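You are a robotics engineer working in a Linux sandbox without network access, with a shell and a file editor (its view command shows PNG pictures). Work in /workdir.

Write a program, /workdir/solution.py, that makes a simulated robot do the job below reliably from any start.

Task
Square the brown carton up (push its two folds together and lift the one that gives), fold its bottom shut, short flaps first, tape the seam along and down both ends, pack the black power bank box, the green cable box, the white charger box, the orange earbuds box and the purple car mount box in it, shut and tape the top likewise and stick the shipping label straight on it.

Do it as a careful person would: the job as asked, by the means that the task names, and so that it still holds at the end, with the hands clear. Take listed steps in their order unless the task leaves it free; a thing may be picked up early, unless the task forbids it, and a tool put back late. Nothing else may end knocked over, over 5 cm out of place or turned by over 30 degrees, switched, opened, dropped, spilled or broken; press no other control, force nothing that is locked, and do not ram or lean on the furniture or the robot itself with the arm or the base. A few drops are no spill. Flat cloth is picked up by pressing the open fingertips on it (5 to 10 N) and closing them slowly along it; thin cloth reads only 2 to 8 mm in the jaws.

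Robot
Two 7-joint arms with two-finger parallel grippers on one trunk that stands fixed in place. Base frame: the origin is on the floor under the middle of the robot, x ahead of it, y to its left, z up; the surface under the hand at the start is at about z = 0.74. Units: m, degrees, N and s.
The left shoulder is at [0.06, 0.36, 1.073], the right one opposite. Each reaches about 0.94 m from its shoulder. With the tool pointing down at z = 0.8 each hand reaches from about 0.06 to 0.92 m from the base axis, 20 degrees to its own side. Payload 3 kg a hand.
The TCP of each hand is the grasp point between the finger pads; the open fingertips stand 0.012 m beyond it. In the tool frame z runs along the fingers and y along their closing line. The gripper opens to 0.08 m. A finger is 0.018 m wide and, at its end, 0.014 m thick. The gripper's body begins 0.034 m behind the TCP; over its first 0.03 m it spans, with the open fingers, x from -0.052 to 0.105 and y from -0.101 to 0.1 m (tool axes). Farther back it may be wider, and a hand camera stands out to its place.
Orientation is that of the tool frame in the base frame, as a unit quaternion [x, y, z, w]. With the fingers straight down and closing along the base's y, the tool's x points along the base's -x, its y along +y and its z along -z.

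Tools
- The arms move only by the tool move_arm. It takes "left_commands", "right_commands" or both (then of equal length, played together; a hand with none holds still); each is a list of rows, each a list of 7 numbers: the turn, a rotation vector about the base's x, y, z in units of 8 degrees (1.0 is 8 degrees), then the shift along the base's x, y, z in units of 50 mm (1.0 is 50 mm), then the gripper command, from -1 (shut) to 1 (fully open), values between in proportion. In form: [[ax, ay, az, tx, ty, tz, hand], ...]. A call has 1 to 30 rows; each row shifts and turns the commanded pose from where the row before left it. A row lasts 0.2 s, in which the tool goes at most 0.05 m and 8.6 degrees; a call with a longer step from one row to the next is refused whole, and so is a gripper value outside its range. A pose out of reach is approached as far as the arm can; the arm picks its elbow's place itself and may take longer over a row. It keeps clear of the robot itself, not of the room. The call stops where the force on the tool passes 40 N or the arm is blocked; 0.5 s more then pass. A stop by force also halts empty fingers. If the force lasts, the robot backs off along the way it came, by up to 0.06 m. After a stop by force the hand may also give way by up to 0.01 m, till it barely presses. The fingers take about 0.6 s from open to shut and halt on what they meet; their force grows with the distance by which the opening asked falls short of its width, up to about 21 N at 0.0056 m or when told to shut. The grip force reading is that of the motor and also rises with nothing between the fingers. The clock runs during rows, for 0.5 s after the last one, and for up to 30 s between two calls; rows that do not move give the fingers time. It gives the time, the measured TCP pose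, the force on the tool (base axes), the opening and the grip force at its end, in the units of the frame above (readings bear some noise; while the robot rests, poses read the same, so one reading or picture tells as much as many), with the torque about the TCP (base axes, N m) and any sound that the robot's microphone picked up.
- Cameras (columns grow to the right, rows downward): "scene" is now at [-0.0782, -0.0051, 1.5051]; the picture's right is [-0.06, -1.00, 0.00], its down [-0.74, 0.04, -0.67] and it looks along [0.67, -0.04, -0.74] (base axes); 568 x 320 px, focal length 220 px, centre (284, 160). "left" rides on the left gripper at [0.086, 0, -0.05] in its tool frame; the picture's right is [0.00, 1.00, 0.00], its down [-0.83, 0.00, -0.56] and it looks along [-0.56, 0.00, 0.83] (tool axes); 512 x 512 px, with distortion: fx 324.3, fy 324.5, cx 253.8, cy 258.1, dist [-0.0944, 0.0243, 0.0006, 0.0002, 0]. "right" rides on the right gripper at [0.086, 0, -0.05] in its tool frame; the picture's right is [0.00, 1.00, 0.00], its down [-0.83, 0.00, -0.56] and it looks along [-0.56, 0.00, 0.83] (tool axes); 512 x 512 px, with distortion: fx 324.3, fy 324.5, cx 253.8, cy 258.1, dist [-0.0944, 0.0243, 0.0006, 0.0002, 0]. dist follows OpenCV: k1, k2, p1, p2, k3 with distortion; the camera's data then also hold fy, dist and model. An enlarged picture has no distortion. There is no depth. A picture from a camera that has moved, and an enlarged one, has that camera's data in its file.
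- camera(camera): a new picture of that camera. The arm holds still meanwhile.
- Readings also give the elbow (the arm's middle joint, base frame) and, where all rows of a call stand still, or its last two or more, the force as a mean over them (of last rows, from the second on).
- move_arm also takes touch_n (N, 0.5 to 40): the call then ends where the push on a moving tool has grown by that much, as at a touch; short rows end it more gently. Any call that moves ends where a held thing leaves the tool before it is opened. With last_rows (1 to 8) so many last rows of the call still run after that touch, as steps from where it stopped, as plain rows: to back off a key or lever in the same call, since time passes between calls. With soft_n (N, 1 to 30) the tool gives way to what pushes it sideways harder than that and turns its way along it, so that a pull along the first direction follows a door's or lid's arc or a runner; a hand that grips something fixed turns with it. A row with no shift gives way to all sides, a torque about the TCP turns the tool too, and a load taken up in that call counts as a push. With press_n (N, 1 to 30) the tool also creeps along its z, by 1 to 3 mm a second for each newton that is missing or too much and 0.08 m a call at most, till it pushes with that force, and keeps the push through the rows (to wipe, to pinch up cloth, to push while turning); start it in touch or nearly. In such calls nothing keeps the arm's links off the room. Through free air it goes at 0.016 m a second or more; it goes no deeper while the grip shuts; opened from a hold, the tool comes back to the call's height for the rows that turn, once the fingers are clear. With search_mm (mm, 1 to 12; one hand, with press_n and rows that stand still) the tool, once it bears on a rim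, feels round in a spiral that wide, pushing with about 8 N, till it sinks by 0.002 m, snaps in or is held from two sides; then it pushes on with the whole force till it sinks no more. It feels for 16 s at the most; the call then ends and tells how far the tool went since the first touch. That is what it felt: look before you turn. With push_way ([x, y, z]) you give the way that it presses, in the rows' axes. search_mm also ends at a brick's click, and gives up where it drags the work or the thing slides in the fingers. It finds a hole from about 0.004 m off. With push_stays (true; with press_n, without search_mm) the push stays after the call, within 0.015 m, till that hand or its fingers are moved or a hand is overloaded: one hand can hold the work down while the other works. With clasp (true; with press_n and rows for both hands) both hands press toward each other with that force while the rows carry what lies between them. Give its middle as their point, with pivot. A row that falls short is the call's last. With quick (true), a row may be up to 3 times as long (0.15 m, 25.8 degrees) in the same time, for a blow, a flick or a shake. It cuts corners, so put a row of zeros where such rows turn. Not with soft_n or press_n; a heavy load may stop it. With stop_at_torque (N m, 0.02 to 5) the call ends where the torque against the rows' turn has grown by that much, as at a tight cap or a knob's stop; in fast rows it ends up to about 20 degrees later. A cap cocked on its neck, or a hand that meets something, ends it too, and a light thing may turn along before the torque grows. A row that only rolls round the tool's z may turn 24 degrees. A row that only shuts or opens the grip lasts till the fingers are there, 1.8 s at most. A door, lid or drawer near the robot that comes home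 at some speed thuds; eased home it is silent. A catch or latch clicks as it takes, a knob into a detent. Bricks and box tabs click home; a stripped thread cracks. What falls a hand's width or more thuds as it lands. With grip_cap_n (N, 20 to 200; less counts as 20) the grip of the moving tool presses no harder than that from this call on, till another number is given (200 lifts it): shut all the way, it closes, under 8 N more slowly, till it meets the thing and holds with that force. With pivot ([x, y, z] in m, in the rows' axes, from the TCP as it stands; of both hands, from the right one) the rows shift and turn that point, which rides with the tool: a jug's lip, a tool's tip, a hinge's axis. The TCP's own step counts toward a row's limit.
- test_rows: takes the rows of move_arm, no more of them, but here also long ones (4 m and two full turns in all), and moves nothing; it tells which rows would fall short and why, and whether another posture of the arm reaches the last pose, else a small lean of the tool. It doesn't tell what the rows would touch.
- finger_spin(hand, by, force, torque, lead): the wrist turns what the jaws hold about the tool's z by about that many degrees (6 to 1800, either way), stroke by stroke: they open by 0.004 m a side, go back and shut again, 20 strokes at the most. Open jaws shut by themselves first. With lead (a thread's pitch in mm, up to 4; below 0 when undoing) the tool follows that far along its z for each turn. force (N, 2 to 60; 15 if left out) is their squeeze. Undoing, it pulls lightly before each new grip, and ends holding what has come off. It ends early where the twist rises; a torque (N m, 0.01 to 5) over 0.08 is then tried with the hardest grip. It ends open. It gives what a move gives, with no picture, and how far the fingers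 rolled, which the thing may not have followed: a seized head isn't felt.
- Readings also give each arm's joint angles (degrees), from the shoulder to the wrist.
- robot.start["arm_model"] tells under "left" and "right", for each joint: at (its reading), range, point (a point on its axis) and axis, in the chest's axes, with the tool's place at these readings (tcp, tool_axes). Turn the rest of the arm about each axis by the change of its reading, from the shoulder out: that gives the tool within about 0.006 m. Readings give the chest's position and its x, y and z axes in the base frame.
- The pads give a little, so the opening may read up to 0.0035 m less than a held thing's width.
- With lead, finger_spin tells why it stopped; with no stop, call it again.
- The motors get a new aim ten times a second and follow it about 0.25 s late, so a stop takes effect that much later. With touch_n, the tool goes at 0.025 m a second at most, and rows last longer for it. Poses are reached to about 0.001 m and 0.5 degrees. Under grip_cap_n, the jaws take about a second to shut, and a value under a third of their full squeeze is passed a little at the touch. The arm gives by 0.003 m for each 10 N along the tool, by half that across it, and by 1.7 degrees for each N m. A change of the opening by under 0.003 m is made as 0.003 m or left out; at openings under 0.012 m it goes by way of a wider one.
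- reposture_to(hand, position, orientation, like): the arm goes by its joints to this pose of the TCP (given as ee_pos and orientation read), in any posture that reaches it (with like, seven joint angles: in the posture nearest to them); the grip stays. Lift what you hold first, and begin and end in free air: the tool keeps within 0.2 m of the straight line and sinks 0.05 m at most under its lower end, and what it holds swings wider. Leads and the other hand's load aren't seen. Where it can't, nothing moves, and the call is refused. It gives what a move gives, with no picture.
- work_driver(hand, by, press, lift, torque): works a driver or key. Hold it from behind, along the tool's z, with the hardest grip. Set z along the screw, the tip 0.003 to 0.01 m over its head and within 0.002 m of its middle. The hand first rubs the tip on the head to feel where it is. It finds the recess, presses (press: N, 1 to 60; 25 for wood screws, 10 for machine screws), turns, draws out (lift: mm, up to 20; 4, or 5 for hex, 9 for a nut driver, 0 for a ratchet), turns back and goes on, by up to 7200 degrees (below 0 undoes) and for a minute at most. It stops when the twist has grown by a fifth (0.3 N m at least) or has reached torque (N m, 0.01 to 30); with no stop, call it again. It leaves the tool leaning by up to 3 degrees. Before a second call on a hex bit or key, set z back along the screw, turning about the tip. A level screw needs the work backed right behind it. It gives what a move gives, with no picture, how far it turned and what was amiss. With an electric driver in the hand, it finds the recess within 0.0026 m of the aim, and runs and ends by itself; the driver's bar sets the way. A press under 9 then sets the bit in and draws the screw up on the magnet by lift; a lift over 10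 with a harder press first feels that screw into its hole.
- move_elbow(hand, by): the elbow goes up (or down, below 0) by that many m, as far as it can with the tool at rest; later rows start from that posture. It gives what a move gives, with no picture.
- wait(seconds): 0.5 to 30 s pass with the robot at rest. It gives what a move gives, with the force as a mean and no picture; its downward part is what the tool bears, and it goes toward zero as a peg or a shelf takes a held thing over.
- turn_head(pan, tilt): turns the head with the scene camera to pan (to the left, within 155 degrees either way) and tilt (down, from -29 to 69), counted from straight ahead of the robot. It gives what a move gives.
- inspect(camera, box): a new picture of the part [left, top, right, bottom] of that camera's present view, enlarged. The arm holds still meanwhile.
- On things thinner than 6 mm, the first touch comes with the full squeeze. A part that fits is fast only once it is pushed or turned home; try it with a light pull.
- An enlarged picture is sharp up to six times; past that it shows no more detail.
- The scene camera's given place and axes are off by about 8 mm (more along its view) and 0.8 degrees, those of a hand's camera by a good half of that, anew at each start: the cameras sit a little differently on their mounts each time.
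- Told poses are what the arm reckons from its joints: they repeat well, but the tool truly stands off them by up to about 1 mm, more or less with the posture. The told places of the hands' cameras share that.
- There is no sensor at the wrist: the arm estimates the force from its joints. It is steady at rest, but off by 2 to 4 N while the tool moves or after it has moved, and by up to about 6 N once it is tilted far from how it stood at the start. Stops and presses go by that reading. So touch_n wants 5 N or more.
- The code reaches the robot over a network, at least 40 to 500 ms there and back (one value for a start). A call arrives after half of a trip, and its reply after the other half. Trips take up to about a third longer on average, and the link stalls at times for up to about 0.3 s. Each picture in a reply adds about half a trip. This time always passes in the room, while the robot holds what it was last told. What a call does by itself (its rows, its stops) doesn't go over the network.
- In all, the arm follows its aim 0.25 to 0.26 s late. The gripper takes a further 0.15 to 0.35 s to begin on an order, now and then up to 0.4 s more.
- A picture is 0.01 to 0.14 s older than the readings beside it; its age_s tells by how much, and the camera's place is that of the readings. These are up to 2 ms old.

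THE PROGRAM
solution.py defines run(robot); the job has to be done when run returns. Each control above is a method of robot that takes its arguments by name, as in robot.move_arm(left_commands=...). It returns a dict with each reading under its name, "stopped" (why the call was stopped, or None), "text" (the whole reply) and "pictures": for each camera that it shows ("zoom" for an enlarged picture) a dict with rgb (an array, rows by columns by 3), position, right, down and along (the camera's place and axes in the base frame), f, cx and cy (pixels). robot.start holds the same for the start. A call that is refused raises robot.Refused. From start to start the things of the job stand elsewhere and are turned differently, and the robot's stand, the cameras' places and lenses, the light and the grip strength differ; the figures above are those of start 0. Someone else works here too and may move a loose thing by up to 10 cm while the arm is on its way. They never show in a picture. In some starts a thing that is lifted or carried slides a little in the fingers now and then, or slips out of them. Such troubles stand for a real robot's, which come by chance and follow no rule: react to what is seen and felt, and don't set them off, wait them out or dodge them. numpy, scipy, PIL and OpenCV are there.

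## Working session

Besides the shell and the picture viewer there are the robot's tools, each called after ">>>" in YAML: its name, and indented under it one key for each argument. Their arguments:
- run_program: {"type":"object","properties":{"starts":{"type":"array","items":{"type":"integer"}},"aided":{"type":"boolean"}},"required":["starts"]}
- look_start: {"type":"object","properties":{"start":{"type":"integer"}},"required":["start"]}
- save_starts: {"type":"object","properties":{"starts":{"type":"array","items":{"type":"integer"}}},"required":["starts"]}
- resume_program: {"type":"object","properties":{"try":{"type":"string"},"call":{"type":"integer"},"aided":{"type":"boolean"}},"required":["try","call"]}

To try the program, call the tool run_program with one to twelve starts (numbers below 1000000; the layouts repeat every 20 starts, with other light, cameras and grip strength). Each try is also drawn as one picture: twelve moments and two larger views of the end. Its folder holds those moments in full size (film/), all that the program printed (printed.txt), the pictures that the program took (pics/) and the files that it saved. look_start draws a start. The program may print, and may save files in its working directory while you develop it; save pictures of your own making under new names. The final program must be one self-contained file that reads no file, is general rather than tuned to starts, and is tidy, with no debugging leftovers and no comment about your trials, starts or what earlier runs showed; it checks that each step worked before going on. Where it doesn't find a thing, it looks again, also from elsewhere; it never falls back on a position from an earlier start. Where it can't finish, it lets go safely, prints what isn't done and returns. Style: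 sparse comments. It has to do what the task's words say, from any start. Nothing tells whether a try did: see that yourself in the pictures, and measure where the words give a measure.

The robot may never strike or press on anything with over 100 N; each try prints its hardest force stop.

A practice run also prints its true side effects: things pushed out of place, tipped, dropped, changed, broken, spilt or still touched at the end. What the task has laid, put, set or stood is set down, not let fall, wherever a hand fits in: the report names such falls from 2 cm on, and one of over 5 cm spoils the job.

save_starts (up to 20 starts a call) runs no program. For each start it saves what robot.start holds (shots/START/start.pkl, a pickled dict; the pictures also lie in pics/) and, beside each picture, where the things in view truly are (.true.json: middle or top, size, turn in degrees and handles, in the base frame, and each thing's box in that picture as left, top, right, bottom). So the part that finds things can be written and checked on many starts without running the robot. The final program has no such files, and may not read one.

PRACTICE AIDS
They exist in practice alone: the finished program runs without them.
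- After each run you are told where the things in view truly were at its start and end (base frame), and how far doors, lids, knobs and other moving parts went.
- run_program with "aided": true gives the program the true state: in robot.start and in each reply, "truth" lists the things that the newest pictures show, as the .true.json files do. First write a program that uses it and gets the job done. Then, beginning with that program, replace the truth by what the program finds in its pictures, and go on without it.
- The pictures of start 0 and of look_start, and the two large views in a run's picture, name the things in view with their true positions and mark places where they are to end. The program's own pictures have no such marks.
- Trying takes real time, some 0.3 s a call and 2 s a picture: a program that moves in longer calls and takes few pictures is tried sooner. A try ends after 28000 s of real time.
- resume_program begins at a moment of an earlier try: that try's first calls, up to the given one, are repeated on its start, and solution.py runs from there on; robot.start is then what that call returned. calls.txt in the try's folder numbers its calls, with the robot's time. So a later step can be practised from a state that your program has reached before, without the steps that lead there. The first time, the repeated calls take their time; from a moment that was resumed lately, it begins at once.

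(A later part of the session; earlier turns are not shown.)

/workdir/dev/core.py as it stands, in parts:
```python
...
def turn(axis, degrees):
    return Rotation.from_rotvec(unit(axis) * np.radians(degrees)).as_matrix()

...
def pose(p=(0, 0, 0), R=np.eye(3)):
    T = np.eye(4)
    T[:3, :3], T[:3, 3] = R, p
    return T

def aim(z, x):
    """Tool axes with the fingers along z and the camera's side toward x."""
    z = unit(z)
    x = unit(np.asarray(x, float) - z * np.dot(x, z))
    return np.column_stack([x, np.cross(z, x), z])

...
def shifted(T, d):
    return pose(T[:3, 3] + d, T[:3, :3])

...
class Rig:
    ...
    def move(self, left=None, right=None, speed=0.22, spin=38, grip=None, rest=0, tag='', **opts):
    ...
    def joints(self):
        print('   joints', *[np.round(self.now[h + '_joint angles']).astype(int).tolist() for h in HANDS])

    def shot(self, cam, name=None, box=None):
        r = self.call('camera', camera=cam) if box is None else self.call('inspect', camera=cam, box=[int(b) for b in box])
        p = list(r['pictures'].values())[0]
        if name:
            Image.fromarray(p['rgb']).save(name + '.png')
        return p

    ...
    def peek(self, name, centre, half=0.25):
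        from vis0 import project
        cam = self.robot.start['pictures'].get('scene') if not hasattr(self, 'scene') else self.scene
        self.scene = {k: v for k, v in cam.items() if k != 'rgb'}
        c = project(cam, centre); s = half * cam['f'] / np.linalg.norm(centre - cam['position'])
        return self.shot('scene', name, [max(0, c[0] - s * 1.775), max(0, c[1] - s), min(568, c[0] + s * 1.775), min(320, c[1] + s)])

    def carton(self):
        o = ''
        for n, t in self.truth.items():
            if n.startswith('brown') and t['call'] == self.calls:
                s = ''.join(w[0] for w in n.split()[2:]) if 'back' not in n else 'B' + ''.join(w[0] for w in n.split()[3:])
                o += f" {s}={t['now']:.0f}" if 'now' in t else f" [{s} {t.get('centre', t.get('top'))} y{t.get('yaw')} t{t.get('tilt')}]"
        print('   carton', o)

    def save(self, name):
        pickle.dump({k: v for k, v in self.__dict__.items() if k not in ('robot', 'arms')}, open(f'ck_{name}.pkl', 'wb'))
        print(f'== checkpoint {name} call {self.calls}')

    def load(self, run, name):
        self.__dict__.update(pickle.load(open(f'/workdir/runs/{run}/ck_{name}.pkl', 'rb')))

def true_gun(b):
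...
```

View /workdir/runs/038_start0/film.png

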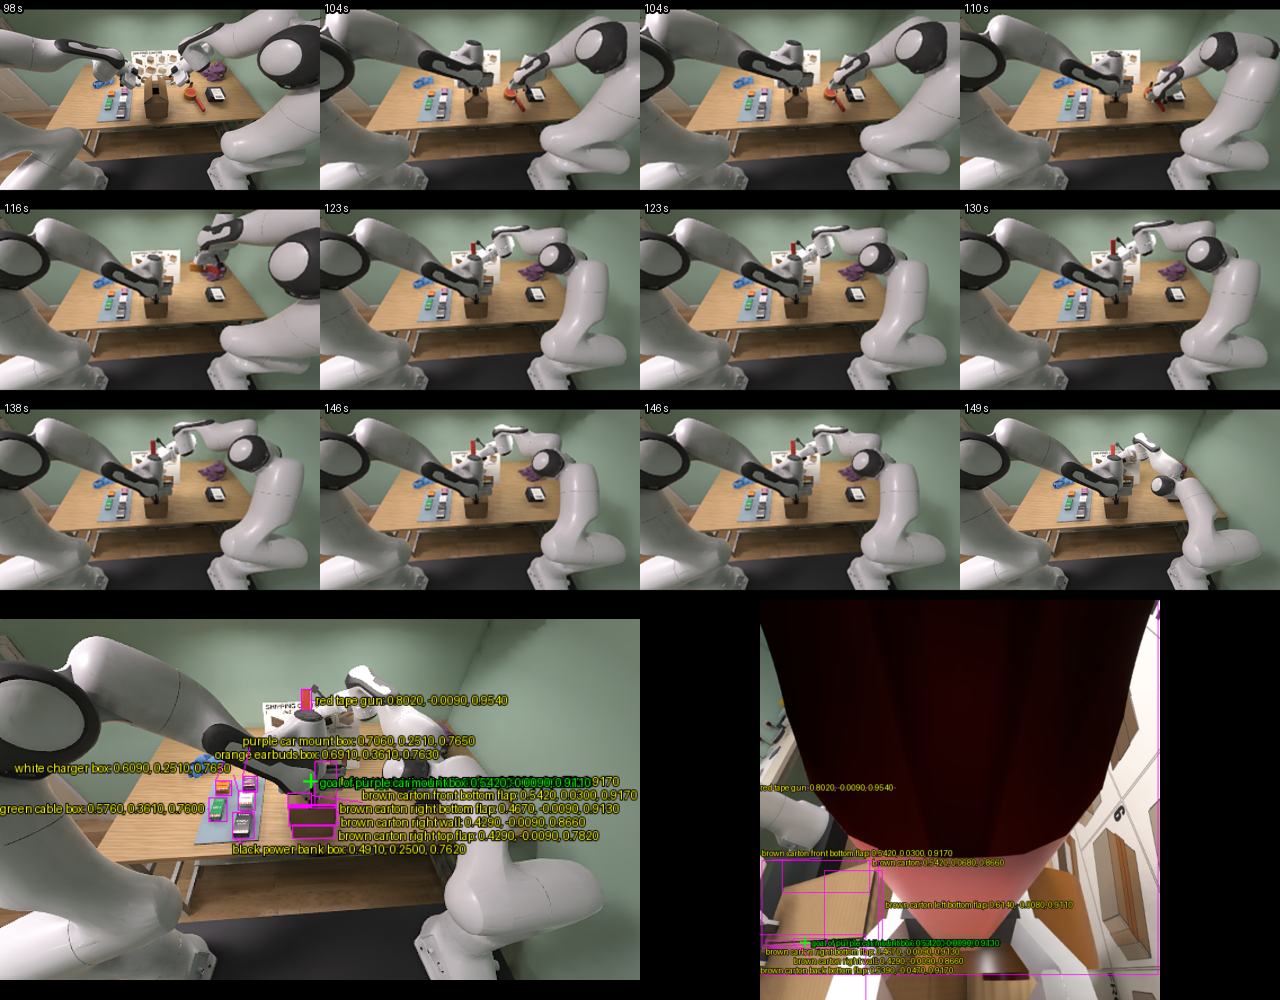

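```bash
cd /workdir; cat > solution.py <<'E'
import sys; sys.path.insert(0,'/workdir/dev')
from core import *
def run(robot):
    b=Rig(robot); b.load('035_start0','side'); b.strict=False
    K=pose([0.542,-0.009,0.917])
    g=pose([-0.04,-0.0167,0.007],turn(Y,-21.5)@aim(-Z,-X))
    def gun(x,z,n):
        R=np.column_stack([-Z,X,-Y])@turn(Z,-n)
        return K@pose([x,0,z],R)@pose([-0.1415,0.0505,0])@g
    def go(*W,**k):
        b.move(None,[gun(*w) for w in W],speed=0.03,spin=20,rest=3,tag=str(W[-1]),**k); b.shot('right'); true_gun(b)
    go((0.03,0.0135,10),(0.005,0.0135,10))
    go((-0.02,0.0135,10))
    go((-0.02,0.01,10),(-0.03,0.01,-10),(-0.04,0.01,-30),(-0.05,0.008,-50),(-0.05,0.004,-68))
    go((-0.09,0.004,-68))
    go((-0.1,0.006,-55),(-0.12,0.006,-55))
    go((-0.126,0.0,-55),(-0.124,-0.008,-55),(-0.112,-0.015,-55))
    go((-0.112,-0.06,-55)); b.joints()
    b.move(None,gun(-0.135,-0.06,-50),speed=0.03,rest=2)
    b.move(None,gun(-0.135,0.03,-45),speed=0.1,rest=2)
    b.move(None,shifted(b.cmd['right'],[0.1,-0.25,0])); b.peek('h',np.array([0.5,0,0.89]),0.11)
E
```

```text
(no output)
```

>>> resume_program:
  try: "035_start0"
  call: 85
  aided: true

```text
start 0: the program ran to its end; ended at 182 s after 19 calls; force stops 0; side effects: order carton front bottom is still touched; tape gun is still touched; picture: runs/039_start0/film.png
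truly, at the start (base frame, m): brown carton middle [0.542, 0.046, 0.742], turned -91.0 degrees; black power bank box middle [0.491, 0.25, 0.762], turned -92.0 degrees; brown carton inside top [0.497, 0.046, 0.818], turned -91.0 degrees; green cable box middle [0.576, 0.361, 0.76], turned -92.0 degrees; white charger box middle [0.609, 0.251, 0.765], turned -90.0 degrees; orange earbuds box middle [0.691, 0.361, 0.763], turned -90.0 degrees; purple car mount box middle [0.706, 0.251, 0.765], turned -88.0 degrees; shipping label middle [0.578, -0.502, 0.815], turned -92.0 degrees; picking mat middle [0.591, 0.306, 0.744], turned -90.0 degrees; brown carton back wall middle [0.538, -0.104, 0.751], turned to 178.0 degrees (shut 90.0, open 0.0); brown carton back bottom flap middle [0.45, -0.103, 0.751], turned to 0.0 degrees (shut 90.0, open 0.0); brown carton back top flap middle [0.627, -0.106, 0.751], turned to 0.0 degrees (shut 90.0, open 0.0); brown carton left bottom flap middle [0.457, 0.082, 0.748], turned to 0.0 degrees (shut 90.0, open 0.0); brown carton front bottom flap middle [0.453, 0.047, 0.742], turned to 0.0 degrees (shut 90.0, open 0.0); brown carton left wall middle [0.542, 0.081, 0.748], turned to 2.0 degrees (shut 90.0, open 0.0); brown carton front top flap middle [0.63, 0.044, 0.742], turned to 0.0 degrees (shut 90.0, open 0.0)
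truly, at the end (base frame, m): brown carton middle [0.543, 0.068, 0.866], turned 180.0 degrees; black power bank box middle [0.491, 0.25, 0.762], turned -92.0 degrees; brown carton inside top [0.543, -0.009, 0.911], turned 180.0 degrees; green cable box middle [0.576, 0.361, 0.76], turned -92.0 degrees; white charger box middle [0.609, 0.251, 0.765], turned -90.0 degrees; orange earbuds box middle [0.691, 0.361, 0.763], turned -90.0 degrees; purple car mount box middle [0.706, 0.251, 0.765], turned -88.0 degrees; brown carton front bottom flap middle [0.543, 0.029, 0.917], turned to 90.3 degrees (shut 90.0, open 0.0); red tape gun middle [0.441, -0.261, 1.079], turned -2.0 degrees; brown carton right bottom flap middle [0.468, -0.01, 0.913], turned to 90.0 degrees (shut 90.0, open 0.0); brown carton back bottom flap middle [0.54, -0.048, 0.917], turned to 90.2 degrees (shut 90.0, open 0.0); brown carton right wall middle [0.429, -0.009, 0.866], turned to 88.9 degrees (shut 90.0, open 0.0); brown carton front top flap middle [0.543, 0.067, 0.778], turned to 0.3 degrees (shut 90.0, open 0.0); brown carton back wall middle [0.54, -0.086, 0.866], turned to 91.1 degrees (shut 90.0, open 0.0); brown carton right top flap middle [0.429, -0.009, 0.782], turned to 0.0 degrees (shut 90.0, open 0.0); brown carton back top flap middle [0.54, -0.085, 0.778], turned to 1.1 degrees (shut 90.0, open 0.0)
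truly, parts that move: brown carton back wall turns from 90 (shut) to 0 (open) degrees: 178 at the start, 91.1 to 178 on the way, 91.1 at the end; brown carton back bottom flap turns from 90 (shut) to 0 (open) degrees: 0 at the start, 0 to 90.4 on the way, 90.2 at the end; brown carton back top flap turns from 90 (shut) to 0 (open) degrees: 0 at the start, 0 to 1.1 on the way, 1.1 at the end; brown carton left bottom flap turns from 90 (shut) to 0 (open) degrees: 0 at the start, 0 to 92.9 on the way, 92.9 at the end; brown carton front bottom flap turns from 90 (shut) to 0 (open) degrees: 0 at the start, 0 to 90.3 on the way, 90.3 at the end; brown carton left wall turns from 90 (shut) to 0 (open) degrees: 2 at the start, 2 to 88.9 on the way, 88.9 at the end; brown carton front top flap turns from 90 (shut) to 0 (open) degrees: 0 at the start, 0 to 0.4 on the way, 0.3 at the end; brown carton right bottom flap turns from 90 (shut) to 0 (open) degrees: 90.5 at the start, 90 to 90.5 on the way, 90 at the end
#86 t148 (0.005, 0.0135, 10) | r [0.612, -0.017, 1.103] e[0, -1, -1] 0d F[0.4, 0.2, -1.2] g22.0/21 
   grasp in gun [-0.0405 -0.017   0.0073] droop 21.9 twist 0.3 roller [ 0.548 -0.008  0.929] 90 True
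#88 t151 (-0.02, 0.0135, 10) | r [0.587, -0.017, 1.103] e[0, -1, 0] 0d F[0.9, 0.6, -0.2] g22.0/21 {'heard': 'rip'}
   grasp in gun [-0.0407 -0.0167  0.007 ] droop 21.2 twist 0.4 roller [ 0.522 -0.01   0.929] 90 True
#91 t163 (-0.05, 0.004, -68) | r [0.336, -0.016, 1.02] e[0, 0, 0] 1d F[0.5, 0.0, 2.9] g22.5/22 {'heard': 'rip'}
   grasp in gun [-0.0393 -0.0169  0.0072] droop 21.5 twist 2.5 roller [ 0.497 -0.009  0.931] 90 True
#93 t166 (-0.09, 0.004, -68) | r [0.297, -0.017, 1.021] e[0, -1, 0] 1d F[1.0, 0.9, 1.5] g22.5/21 {'heard': 'rip'}
   grasp in gun [-0.0391 -0.0165  0.0073] droop 20.9 twist 2.6 roller [ 0.457 -0.011  0.931] 90 True
#95 t170 (-0.12, 0.006, -55) | r [0.292, -0.017, 1.054] e[-1, -1, -1] 0d F[-1.1, 0.1, 0.2] g22.0/21 {'heard': 'rip'}
   grasp in gun [-0.0389 -0.017   0.007 ] droop 20.4 twist 0.8 roller [ 0.423 -0.012  0.925] 90 True
#97 t173 (-0.112, -0.015, -55) | r [0.3, -0.016, 1.032] e[-1, 0, -2] 1d F[-3.3, -0.4, -3.3] g23.5/21 
   grasp in gun [-0.0396 -0.0167  0.0068] droop 19.7 twist -4.0 roller [ 0.416 -0.013  0.889] 90 True
#99 t176 (-0.112, -0.06, -55) | r [0.3, -0.016, 0.987] e[0, 0, -1] 1d F[-3.3, 1.2, -4.1] g23.5/21 
   grasp in gun [-0.0402 -0.0167  0.0068] droop 19.8 twist -4.2 roller [ 0.417 -0.013  0.844] 90 True
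   joints [-17, 16, 47, 130, 22, 28, -82] [-1, -35, 57, 172, 152, 64, -16]
#101 t178  | r [0.29, -0.017, 0.999] e[0, -1, 0] 0d F[-0.4, 0.9, -5.4] g23.5/21 
#102 t180  | r [0.302, -0.016, 1.098] e[0, -1, -1] 0d F[-0.3, 0.9, -4.8] g23.2/22 
#103 t182  | r [0.402, -0.267, 1.098] e[-1, -1, -2] 0d F[-0.9, 1.3, -4.1] g23.0/21 {'heard': 'snap'}
```

View /workdir/runs/039_start0/h.png

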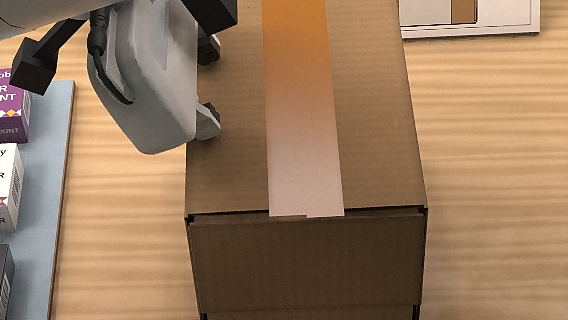

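```bash
cd /workdir
python3 - <<'E'
import pickle
s=pickle.load(open('/workdir/shots/0/start.pkl','rb'))
for h in ('left','right'): print(s['arm_model'][h]['range'])
E
cat > solution.py <<'E'
import sys; sys.path.insert(0,'/workdir/dev')
from core import *
def run(robot):
    b=Rig(robot); b.load('035_start0','side'); b.strict=False
    K=pose([0.542,-0.009,0.917])
    g=pose([-0.04,-0.0167,0.007],turn(Y,-21.5)@aim(-Z,-X))
    def gun(x,z,n):
        R=np.column_stack([-Z,X,-Y])@turn(Z,-n)
        return K@pose([x,0,z],R)@pose([-0.1415,0.0505,0])@g
    def go(*W,**k):
        b.move(None,[gun(*w) for w in W],speed=0.03,spin=20,rest=3,tag=str(W[-1]),**k); b.shot('right'); true_gun(b)
    go(*[(0.03-0.12*t,0.009,10-55*t) for t in np.linspace(0.1,1,10)])
    l=b.cmd['left']; r=b.cmd['right']
    b.move(shifted(l,[0,0,0.03]),shifted(r,[0,0,0.012]))
    T=K@pose([0,0.05,0.012],aim(-Z,-X))@pose([0,0,0],turn(Z,0))
    T=K@pose([0.0,0.062,0.012],aim(-Z,Y))
    b.move(shifted(T,[0,0,0.03])); b.move(shifted(T,[0,0,-0.002]),speed=0.05,rest=2)
    b.move(shifted(b.cmd['left'],[0.11,0,0]),shifted(b.cmd['right'],[0.11,0,0]),speed=0.05,rest=2); b.peek('a',np.array([0.6,0,0.89]),0.2); b.carton()
    t=b.truth['brown carton inside']; K=pose([*t['top'][:2],0.917],turn(Z,(t['yaw']+90)%180-90))
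    b.move(shifted(b.cmd['left'],[0,0,-0.003]))
    b.save('out')
    go((-0.09,0.008,-45),(-0.11,0.006,-60),(-0.122,0.004,-70))
    go((-0.126,0.0,-80),(-0.125,-0.008,-90),(-0.122,-0.012,-95))
    go((-0.122,-0.06,-95)); b.joints()
    b.move(None,gun(-0.15,-0.06,-80),speed=0.05,rest=2)
    b.move(None,gun(-0.15,0.03,-45),speed=0.1,rest=2)
    b.move(None,shifted(b.cmd['right'],[0.0,-0.25,0])); b.peek('h',np.array([0.6,0,0.89]),0.11); b.carton()
E
```

```text
[[-164.0, 164.0], [-99.0, 99.0], [-164.0, 164.0], [6.0, 174.0], [-164.0, 164.0], [-33.0, 179.0], [-209.0, 119.0]]
[[-164.0, 164.0], [-99.0, 99.0], [-164.0, 164.0], [6.0, 174.0], [-164.0, 164.0], [-33.0, 179.0], [-209.0, 119.0]]
```

>>> resume_program:
  try: "035_start0"
  call: 85
  aided: true

```text
start 0: the program ran to its end; ended at 189 s after 19 calls; force stops 0; side effects: order carton front bottom is still touched; tape gun is still touched; picture: runs/040_start0/film.png
truly, at the start (base frame, m): brown carton middle [0.542, 0.046, 0.742], turned -91.0 degrees; black power bank box middle [0.491, 0.25, 0.762], turned -92.0 degrees; brown carton inside top [0.497, 0.046, 0.818], turned -91.0 degrees; green cable box middle [0.576, 0.361, 0.76], turned -92.0 degrees; white charger box middle [0.609, 0.251, 0.765], turned -90.0 degrees; orange earbuds box middle [0.691, 0.361, 0.763], turned -90.0 degrees; purple car mount box middle [0.706, 0.251, 0.765], turned -88.0 degrees; shipping label middle [0.578, -0.502, 0.815], turned -92.0 degrees; picking mat middle [0.591, 0.306, 0.744], turned -90.0 degrees; brown carton back wall middle [0.538, -0.104, 0.751], turned to 178.0 degrees (shut 90.0, open 0.0); brown carton back bottom flap middle [0.45, -0.103, 0.751], turned to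 0.0 degrees (shut 90.0, open 0.0); brown carton back top flap middle [0.627, -0.106, 0.751], turned to 0.0 degrees (shut 90.0, open 0.0); brown carton left bottom flap middle [0.457, 0.082, 0.748], turned to 0.0 degrees (shut 90.0, open 0.0); brown carton front bottom flap middle [0.453, 0.047, 0.742], turned to 0.0 degrees (shut 90.0, open 0.0); brown carton left wall middle [0.542, 0.081, 0.748], turned to 2.0 degrees (shut 90.0, open 0.0); brown carton front top flap middle [0.63, 0.044, 0.742], turned to 0.0 degrees (shut 90.0, open 0.0)
truly, at the end (base frame, m): brown carton middle [0.654, 0.067, 0.866], turned -180.0 degrees; black power bank box middle [0.491, 0.25, 0.762], turned -92.0 degrees; brown carton inside top [0.654, -0.009, 0.911], turned -180.0 degrees; green cable box middle [0.576, 0.361, 0.76], turned -92.0 degrees; white charger box middle [0.609, 0.251, 0.765], turned -90.0 degrees; orange earbuds box middle [0.691, 0.361, 0.763], turned -90.0 degrees; purple car mount box middle [0.706, 0.251, 0.765], turned -88.0 degrees; brown carton front bottom flap middle [0.654, 0.029, 0.917], turned to 90.2 degrees (shut 90.0, open 0.0); red tape gun middle [0.437, -0.26, 1.082], turned -2.0 degrees; brown carton right bottom flap middle [0.579, -0.01, 0.913], turned to 89.9 degrees (shut 90.0, open 0.0); brown carton back bottom flap middle [0.652, -0.048, 0.917], turned to 90.1 degrees (shut 90.0, open 0.0); brown carton right wall middle [0.541, -0.01, 0.866], turned to 88.9 degrees (shut 90.0, open 0.0); brown carton front top flap middle [0.654, 0.067, 0.778], turned to -0.0 degrees (shut 90.0, open 0.0); brown carton back wall middle [0.652, -0.086, 0.866], turned to 91.1 degrees (shut 90.0, open 0.0); brown carton right top flap middle [0.541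, -0.01, 0.781], turned to 0.0 degrees (shut 90.0, open 0.0); brown carton back top flap middle [0.652, -0.085, 0.778], turned to 1.7 degrees (shut 90.0, open 0.0)
truly, parts that move: brown carton back wall turns from 90 (shut) to 0 (open) degrees: 178 at the start, 91.1 to 178 on the way, 91.1 at the end; brown carton back bottom flap turns from 90 (shut) to 0 (open) degrees: 0 at the start, 0 to 90.4 on the way, 90.1 at the end; brown carton back top flap turns from 90 (shut) to 0 (open) degrees: 0 at the start, 0 to 1.7 on the way, 1.7 at the end; brown carton left bottom flap turns from 90 (shut) to 0 (open) degrees: 0 at the start, 0 to 92.9 on the way, 92.9 at the end; brown carton front bottom flap turns from 90 (shut) to 0 (open) degrees: 0 at the start, 0 to 90.3 on the way, 90.2 at the end; brown carton left wall turns from 90 (shut) to 0 (open) degrees: 2 at the start, 2 to 88.9 on the way, 88.9 at the end; brown carton front top flap turns from 90 (shut) to 0 (open) degrees: 0 at the start, -0.9 to 0.4 on the way, -0 at the end; brown carton right bottom flap turns from 90 (shut) to 0 (open) degrees: 90.5 at the start, 89.9 to 90.5 on the way, 89.9 at the end
#87 t158 (np.float64(-0.09), 0.009, np.float64(-45.0)) | r [0.348, -0.017, 1.078] e[0, -1, 0] 1d F[0.3, 0.2, 3.3] g22.0/21 {'heard': 'rip, rip, rip'}
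   grasp in gun [-0.0391 -0.0166  0.0071] droop 21.3 twist 1.5 roller [ 0.458 -0.01   0.931] 90 True
#89 t159  | l [0.543, 0.058, 0.958] e[0, 4, 0] 0d F[1.5, -1.2, 1.4] g60.0/0 | r [0.348, -0.016, 1.088] e[1, 0, -2] 1d F[0.4, -0.1, -4.4] g22.0/21 
#90 t160  | l [0.542, 0.057, 0.959] e[0, 4, 0] 0d F[1.1, -0.6, 2.7] g60.0/0 
#91 t162  | l [0.542, 0.056, 0.931] e[0, 3, 4] 0d F[0.6, -1.1, 9.1] g60.0/0 
#92 t166  | l [0.652, 0.057, 0.931] e[0, 4, 4] 0d F[-0.4, -1.7, 8.6] g60.0/0 | r [0.459, -0.018, 1.089] e[2, -2, -2] 1d F[1.3, -3.0, -4.6] g22.0/21 
   carton  [ [0.652, 0.068, 0.866] y180.0 t90] [i [0.652, -0.009, 0.911] y180.0 tNone] Bw=91 Bbf=90 fbf=90 ftf=-0 rw=89 rbf=90 rtf=0
#94 t167  | l [0.652, 0.057, 0.931] e[0, 4, 7] 0d F[-2.3, -1.1, 14.1] g60.0/0 
== checkpoint out call 94
#95 t172 (-0.122, 0.004, -70) | r [0.371, -0.016, 1.015] e[0, -1, 0] 0d F[-1.3, 0.1, 0.3] g22.0/21 {'heard': 'rip'}
   grasp in gun [-0.0399 -0.0171  0.007 ] droop 20.8 twist 0.6 roller [ 0.531 -0.011  0.924] 90 True
#97 t177 (-0.122, -0.012, -95) | r [0.344, -0.017, 0.921] e[-2, -1, -2] 0d F[-4.9, 0.7, -4.0] g22.0/21 {'heard': 'rip'}
   grasp in gun [-0.0396 -0.0173  0.0068] droop 20.0 twist 0.6 roller [ 0.528 -0.014  0.905] 90 True
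#99 t181 (-0.122, -0.06, -95) | r [0.344, -0.017, 0.874] e[-2, -1, -1] 0d F[-5.8, 1.9, -2.9] g22.0/21 {'heard': 'rip'}
   grasp in gun [-0.0395 -0.0169  0.007 ] droop 20.6 twist 0.6 roller [ 0.528 -0.012  0.857] 90 True
   joints [1, 33, 30, 99, -19, 54, -51] [-24, 35, 48, 159, 132, 75, -113]
#101 t183  | r [0.329, -0.016, 0.921] e[0, 0, -1] 0d F[-0.8, 1.3, -4.1] g22.0/21 
#102 t186  | r [0.397, -0.016, 1.098] e[0, 0, -1] 0d F[0.3, 0.3, -3.2] g22.0/20 
#103 t189  | r [0.397, -0.267, 1.098] e[-1, -1, -1] 0d F[0.0, 0.8, -2.2] g22.0/21 {'heard': 'snap'}
   carton  [ [0.654, 0.067, 0.866] y-180.0 t90] [i [0.654, -0.009, 0.911] y-180.0 tNone] Bw=91 Bbf=90 fbf=90 ftf=-0 rw=89 rbf=90 rtf=0
```

View /workdir/runs/040_start0/h.png

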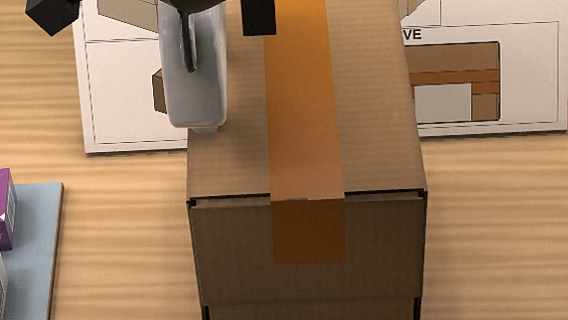

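```bash
cd /workdir
cat > solution.py <<'E'
import sys; sys.path.insert(0,'/workdir/dev')
from core import *
def run(robot):
    b=Rig(robot); b.load('040_start0','out'); b.strict=False
    K=pose([0.652,-0.009,0.917])
    g=pose([-0.04,-0.0167,0.007],turn(Y,-21.5)@aim(-Z,-X))
    def gun(x,z,n):
        R=np.column_stack([-Z,X,-Y])@turn(Z,-n)
        return K@pose([x,0,z],R)@pose([-0.1415,0.0505,0])@g
    def go(*W,**k):
        b.move(None,[gun(*w) for w in W],speed=0.03,spin=20,rest=3,tag=str(W[-1]),**k)
    go((-0.09,0.008,-45),(-0.11,0.006,-60),(-0.122,0.004,-70),(-0.126,0.0,-80),(-0.124,-0.008,-85),(-0.121,-0.015,-80))
    go((-0.118,-0.025,-72)); go((-0.116,-0.035,-64)); go((-0.114,-0.045,-56)); go((-0.114,-0.055,-48)); b.shot('right'); true_gun(b)
    go((-0.12,-0.055,-40))
    b.move(None,gun(-0.15,-0.055,-45),speed=0.05,rest=2)
    b.move(None,gun(-0.15,0.06,-35),speed=0.1,rest=2)
    b.move(None,shifted(b.cmd['right'],[0.0,-0.25,0])); b.peek('h',np.array([0.6,0,0.89]),0.11); b.carton()
    b.move(shifted(b.cmd['left'],[-0.17,0,0]),speed=0.06,rest=2); b.peek('i',np.array([0.5,0,0.89]),0.2); b.carton()
    t=b.truth['brown carton inside']; K=pose([*t['top'][:2],0.917],turn(Z,(t['yaw']+90)%180-90))
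    b.move(None,[shifted(gun(0.15,0.06,20),[0,-0.15,0]),gun(0.15,0.06,20),gun(0.15,-0.05,20)])
    b.save('back')
    for n,x in ((15,0.11),(25,0.112),(35,0.115),(45,0.118)):
        go((0.135,-0.045,n)); go((x,-0.045,n),(x,-0.012,n)); h=b.now.get('heard'); b.joints()
        if h: break
        go((0.135,-0.012,n))
E
```

```text
(no output)
```

>>> resume_program:
  try: "040_start0"
  call: 94
  aided: true

```text
start 0: the program ran to its end; ended at 235 s after 27 calls; force stops 0; side effects: order carton front bottom is still touched; tape gun is still touched; picture: runs/041_start0/film.png
truly, at the start (base frame, m): brown carton middle [0.542, 0.046, 0.742], turned -91.0 degrees; black power bank box middle [0.491, 0.25, 0.762], turned -92.0 degrees; brown carton inside top [0.497, 0.046, 0.818], turned -91.0 degrees; green cable box middle [0.576, 0.361, 0.76], turned -92.0 degrees; white charger box middle [0.609, 0.251, 0.765], turned -90.0 degrees; orange earbuds box middle [0.691, 0.361, 0.763], turned -90.0 degrees; purple car mount box middle [0.706, 0.251, 0.765], turned -88.0 degrees; shipping label middle [0.578, -0.502, 0.815], turned -92.0 degrees; picking mat middle [0.591, 0.306, 0.744], turned -90.0 degrees; brown carton back wall middle [0.538, -0.104, 0.751], turned to 178.0 degrees (shut 90.0, open 0.0); brown carton back bottom flap middle [0.45, -0.103, 0.751], turned to 0.0 degrees (shut 90.0, open 0.0); brown carton back top flap middle [0.627, -0.106, 0.751], turned to 0.0 degrees (shut 90.0, open 0.0); brown carton left bottom flap middle [0.457, 0.082, 0.748], turned to 0.0 degrees (shut 90.0, open 0.0); brown carton front bottom flap middle [0.453, 0.047, 0.742], turned to 0.0 degrees (shut 90.0, open 0.0);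 brown carton left wall middle [0.542, 0.081, 0.748], turned to 2.0 degrees (shut 90.0, open 0.0); brown carton front top flap middle [0.63, 0.044, 0.742], turned to 0.0 degrees (shut 90.0, open 0.0)
truly, at the end (base frame, m): brown carton middle [0.485, 0.066, 0.866], turned -180.0 degrees; black power bank box middle [0.491, 0.25, 0.762], turned -92.0 degrees; brown carton inside top [0.485, -0.01, 0.911], turned -180.0 degrees; green cable box middle [0.576, 0.361, 0.76], turned -92.0 degrees; white charger box middle [0.609, 0.251, 0.765], turned -90.0 degrees; orange earbuds box middle [0.691, 0.361, 0.763], turned -90.0 degrees; purple car mount box middle [0.706, 0.251, 0.765], turned -88.0 degrees; shipping label middle [0.578, -0.502, 0.815], turned -92.0 degrees; brown carton front bottom flap middle [0.485, 0.028, 0.917], turned to 90.2 degrees (shut 90.0, open 0.0); red tape gun middle [0.755, -0.014, 0.963], turned -174.0 degrees; brown carton left bottom flap middle [0.558, -0.01, 0.911], turned to 92.8 degrees (shut 90.0, open 0.0); brown carton right bottom flap middle [0.41, -0.011, 0.913], turned to 89.9 degrees (shut 90.0, open 0.0); brown carton back bottom flap middle [0.483, -0.049, 0.917], turned to 89.8 degrees (shut 90.0, open 0.0); brown carton left wall middle [0.596, -0.01, 0.866], turned to 88.9 degrees (shut 90.0, open 0.0); brown carton right wall middle [0.372, -0.011, 0.866], turned to 88.9 degrees (shut 90.0, open 0.0); brown carton front top flap middle [0.485, 0.066, 0.778], turned to -0.1 degrees (shut 90.0, open 0.0)
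truly, parts that move: brown carton back wall turns from 90 (shut) to 0 (open) degrees: 178 at the start, 91.1 to 178 on the way, 91.1 at the end; brown carton back bottom flap turns from 90 (shut) to 0 (open) degrees: 0 at the start, 0 to 90.4 on the way, 89.8 at the end; brown carton back top flap turns from 90 (shut) to 0 (open) degrees: 0 at the start, 0 to 0 on the way, 0 at the end; brown carton left bottom flap turns from 90 (shut) to 0 (open) degrees: 0 at the start, 0 to 92.9 on the way, 92.8 at the end; brown carton front bottom flap turns from 90 (shut) to 0 (open) degrees: 0 at the start, 0 to 90.3 on the way, 90.2 at the end; brown carton left wall turns from 90 (shut) to 0 (open) degrees: 2 at the start, 2 to 88.9 on the way, 88.9 at the end; brown carton front top flap turns from 90 (shut) to 0 (open) degrees: 0 at the start, -0.7 to 0.4 on the way, -0.1 at the end; brown carton right bottom flap turns from 90 (shut) to 0 (open) degrees: 90.5 at the start, 89.9 to 90.5 on the way, 89.9 at the end
0 t184 (-0.114, -0.055, -48) | r [0.426, -0.016, 1.008] e[0, 0, -1] 1d F[-2.8, 0.6, -4.1] g23.0/21 
   grasp in gun [-0.0402 -0.017   0.0071] droop 20.0 twist -2.6 roller [ 0.53  -0.013  0.855] 89 True
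#102 t186 (-0.12, -0.055, -40) | r [0.441, -0.017, 1.022] e[0, -1, -1] 0d F[-0.1, 0.7, -3.3] g23.0/20 
#103 t188  | r [0.398, -0.016, 1.014] e[1, 0, 0] 0d F[0.5, 0.4, -4.1] g23.0/21 
#104 t191  | r [0.426, -0.017, 1.144] e[0, -1, -1] 0d F[-0.2, -0.4, -4.7] g24.8/21 {'heard': 'snap'}
#105 t193  | r [0.425, -0.266, 1.145] e[0, 0, 0] 0d F[-0.6, 1.5, -4.1] g22.5/21 
   carton  [ [0.654, 0.067, 0.866] y-180.0 t90] [i [0.654, -0.009, 0.911] y-180.0 tNone] Bw=91 Bbf=90 fbf=90 ftf=-0 rw=89 rbf=90 rtf=0
#107 t197  | l [0.486, 0.056, 0.931] e[4, 3, 7] 0d F[6.9, -1.2, 13.2] g59.2/0 
   carton  [ [0.487, 0.067, 0.866] y-180.0 t90] [i [0.487, -0.01, 0.911] y-180.0 tNone] Bw=91 Bbf=90 fbf=90 ftf=-0 rw=89 rbf=90 rtf=0
#109 t201  | r [0.732, -0.017, 1.026] e[1, 0, 0] 1d F[0.0, 0.6, -3.1] g22.0/21 
== checkpoint back call 109
#110 t203 (0.135, -0.045, 15) | r [0.702, -0.017, 1.038] e[0, 0, 0] 0d F[1.3, 0.5, -3.8] g22.0/21 
#111 t207 (0.11, -0.012, 15) | r [0.678, -0.018, 1.072] e[2, -1, 0] 1d F[1.9, 0.1, -5.2] g22.7/22 
   joints [-2, 9, 38, 132, -8, 41, -48] [-10, 29, 32, 98, 65, 60, 80]
#112 t209 (0.135, -0.012, 15) | r [0.702, -0.017, 1.072] e[0, 0, 0] 0d F[-0.6, -0.3, -3.9] g22.0/21 
#113 t212 (0.135, -0.045, 25) | r [0.73, -0.017, 1.022] e[1, 0, 0] 0d F[0.5, 0.3, -3.7] g22.0/21 
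#114 t216 (0.112, -0.012, 25) | r [0.709, -0.018, 1.055] e[3, -1, 0] 1d F[3.0, 0.3, -5.8] g22.7/21 
   joints [-2, 9, 38, 132, -8, 41, -48] [-8, 38, 29, 87, 60, 66, 91]
#115 t218 (0.135, -0.012, 25) | r [0.73, -0.018, 1.056] e[1, -1, 0] 0d F[-0.5, -0.2, -4.6] g22.0/21 
#116 t221 (0.135, -0.045, 35) | r [0.754, -0.017, 1.001] e[1, 0, 0] 0d F[0.2, 0.8, -4.0] g22.0/21 
#117 t224 (0.115, -0.012, 35) | r [0.735, -0.018, 1.035] e[2, -1, 0] 1d F[3.1, -0.6, -5.0] g22.7/21 
   joints [-2, 9, 38, 132, -8, 41, -48] [-5, 46, 27, 76, 58, 71, 103]
#118 t226 (0.135, -0.012, 35) | r [0.754, -0.018, 1.034] e[0, -1, 0] 0d F[-0.2, 1.1, -5.6] g22.0/21 
#119 t230 (0.135, -0.045, 45) | r [0.775, -0.017, 0.976] e[1, 0, -1] 0d F[0.4, 0.3, -4.8] g22.0/22 
#120 t233 (0.118, -0.012, 45) | r [0.759, -0.019, 1.01] e[2, -2, 0] 1d F[3.8, 0.2, -5.4] g22.5/21 
   joints [-2, 9, 38, 132, -8, 41, -49] [-3, 56, 26, 63, 55, 77, 114]
#121 t235 (0.135, -0.012, 45) | r [0.775, -0.017, 1.009] e[1, 0, -1] 0d F[0.0, 0.9, -4.2] g22.0/21
```

View /workdir/runs/041_start0/h.png

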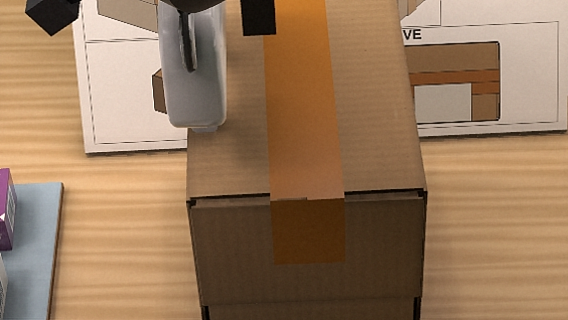

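```bash
cd /workdir; head -8 runs/041_start0/printed.txt | cut -c1-200
```

```text
#96 t176 (-0.121, -0.015, -80) | r [0.356, -0.016, 0.965] e[-2, 0, -1] 1d F[-6.8, 1.1, -4.5] g22.0/21 {'heard': 'rip'}
#97 t178 (-0.118, -0.025, -72) | r [0.371, -0.017, 0.979] e[-1, -1, -1] 1d F[-5.4, 1.1, -4.6] g22.5/21 
#98 t180 (-0.116, -0.035, -64) | r [0.387, -0.017, 0.991] e[-1, -1, -1] 1d F[-3.6, 0.8, -4.0] g22.7/22 {'heard': 'rip'}
#99 t182 (-0.114, -0.045, -56) | r [0.406, -0.017, 1.001] e[-1, -1, -1] 1d F[-3.9, 0.7, -4.4] g23.0/21 
#100 t184 (-0.114, -0.055, -48) | r [0.426, -0.016, 1.008] e[0, 0, -1] 1d F[-2.8, 0.6, -4.1] g23.0/21 
   grasp in gun [-0.0402 -0.017   0.0071] droop 20.0 twist -2.6 roller [ 0.53  -0.013  0.855] 89 True
#102 t186 (-0.12, -0.055, -40) | r [0.441, -0.017, 1.022] e[0, -1, -1] 0d F[-0.1, 0.7, -3.3] g23.0/20 
#103 t188  | r [0.398, -0.016, 1.014] e[1, 0, 0] 0d F[0.5, 0.4, -4.1] g23.0/21 
```

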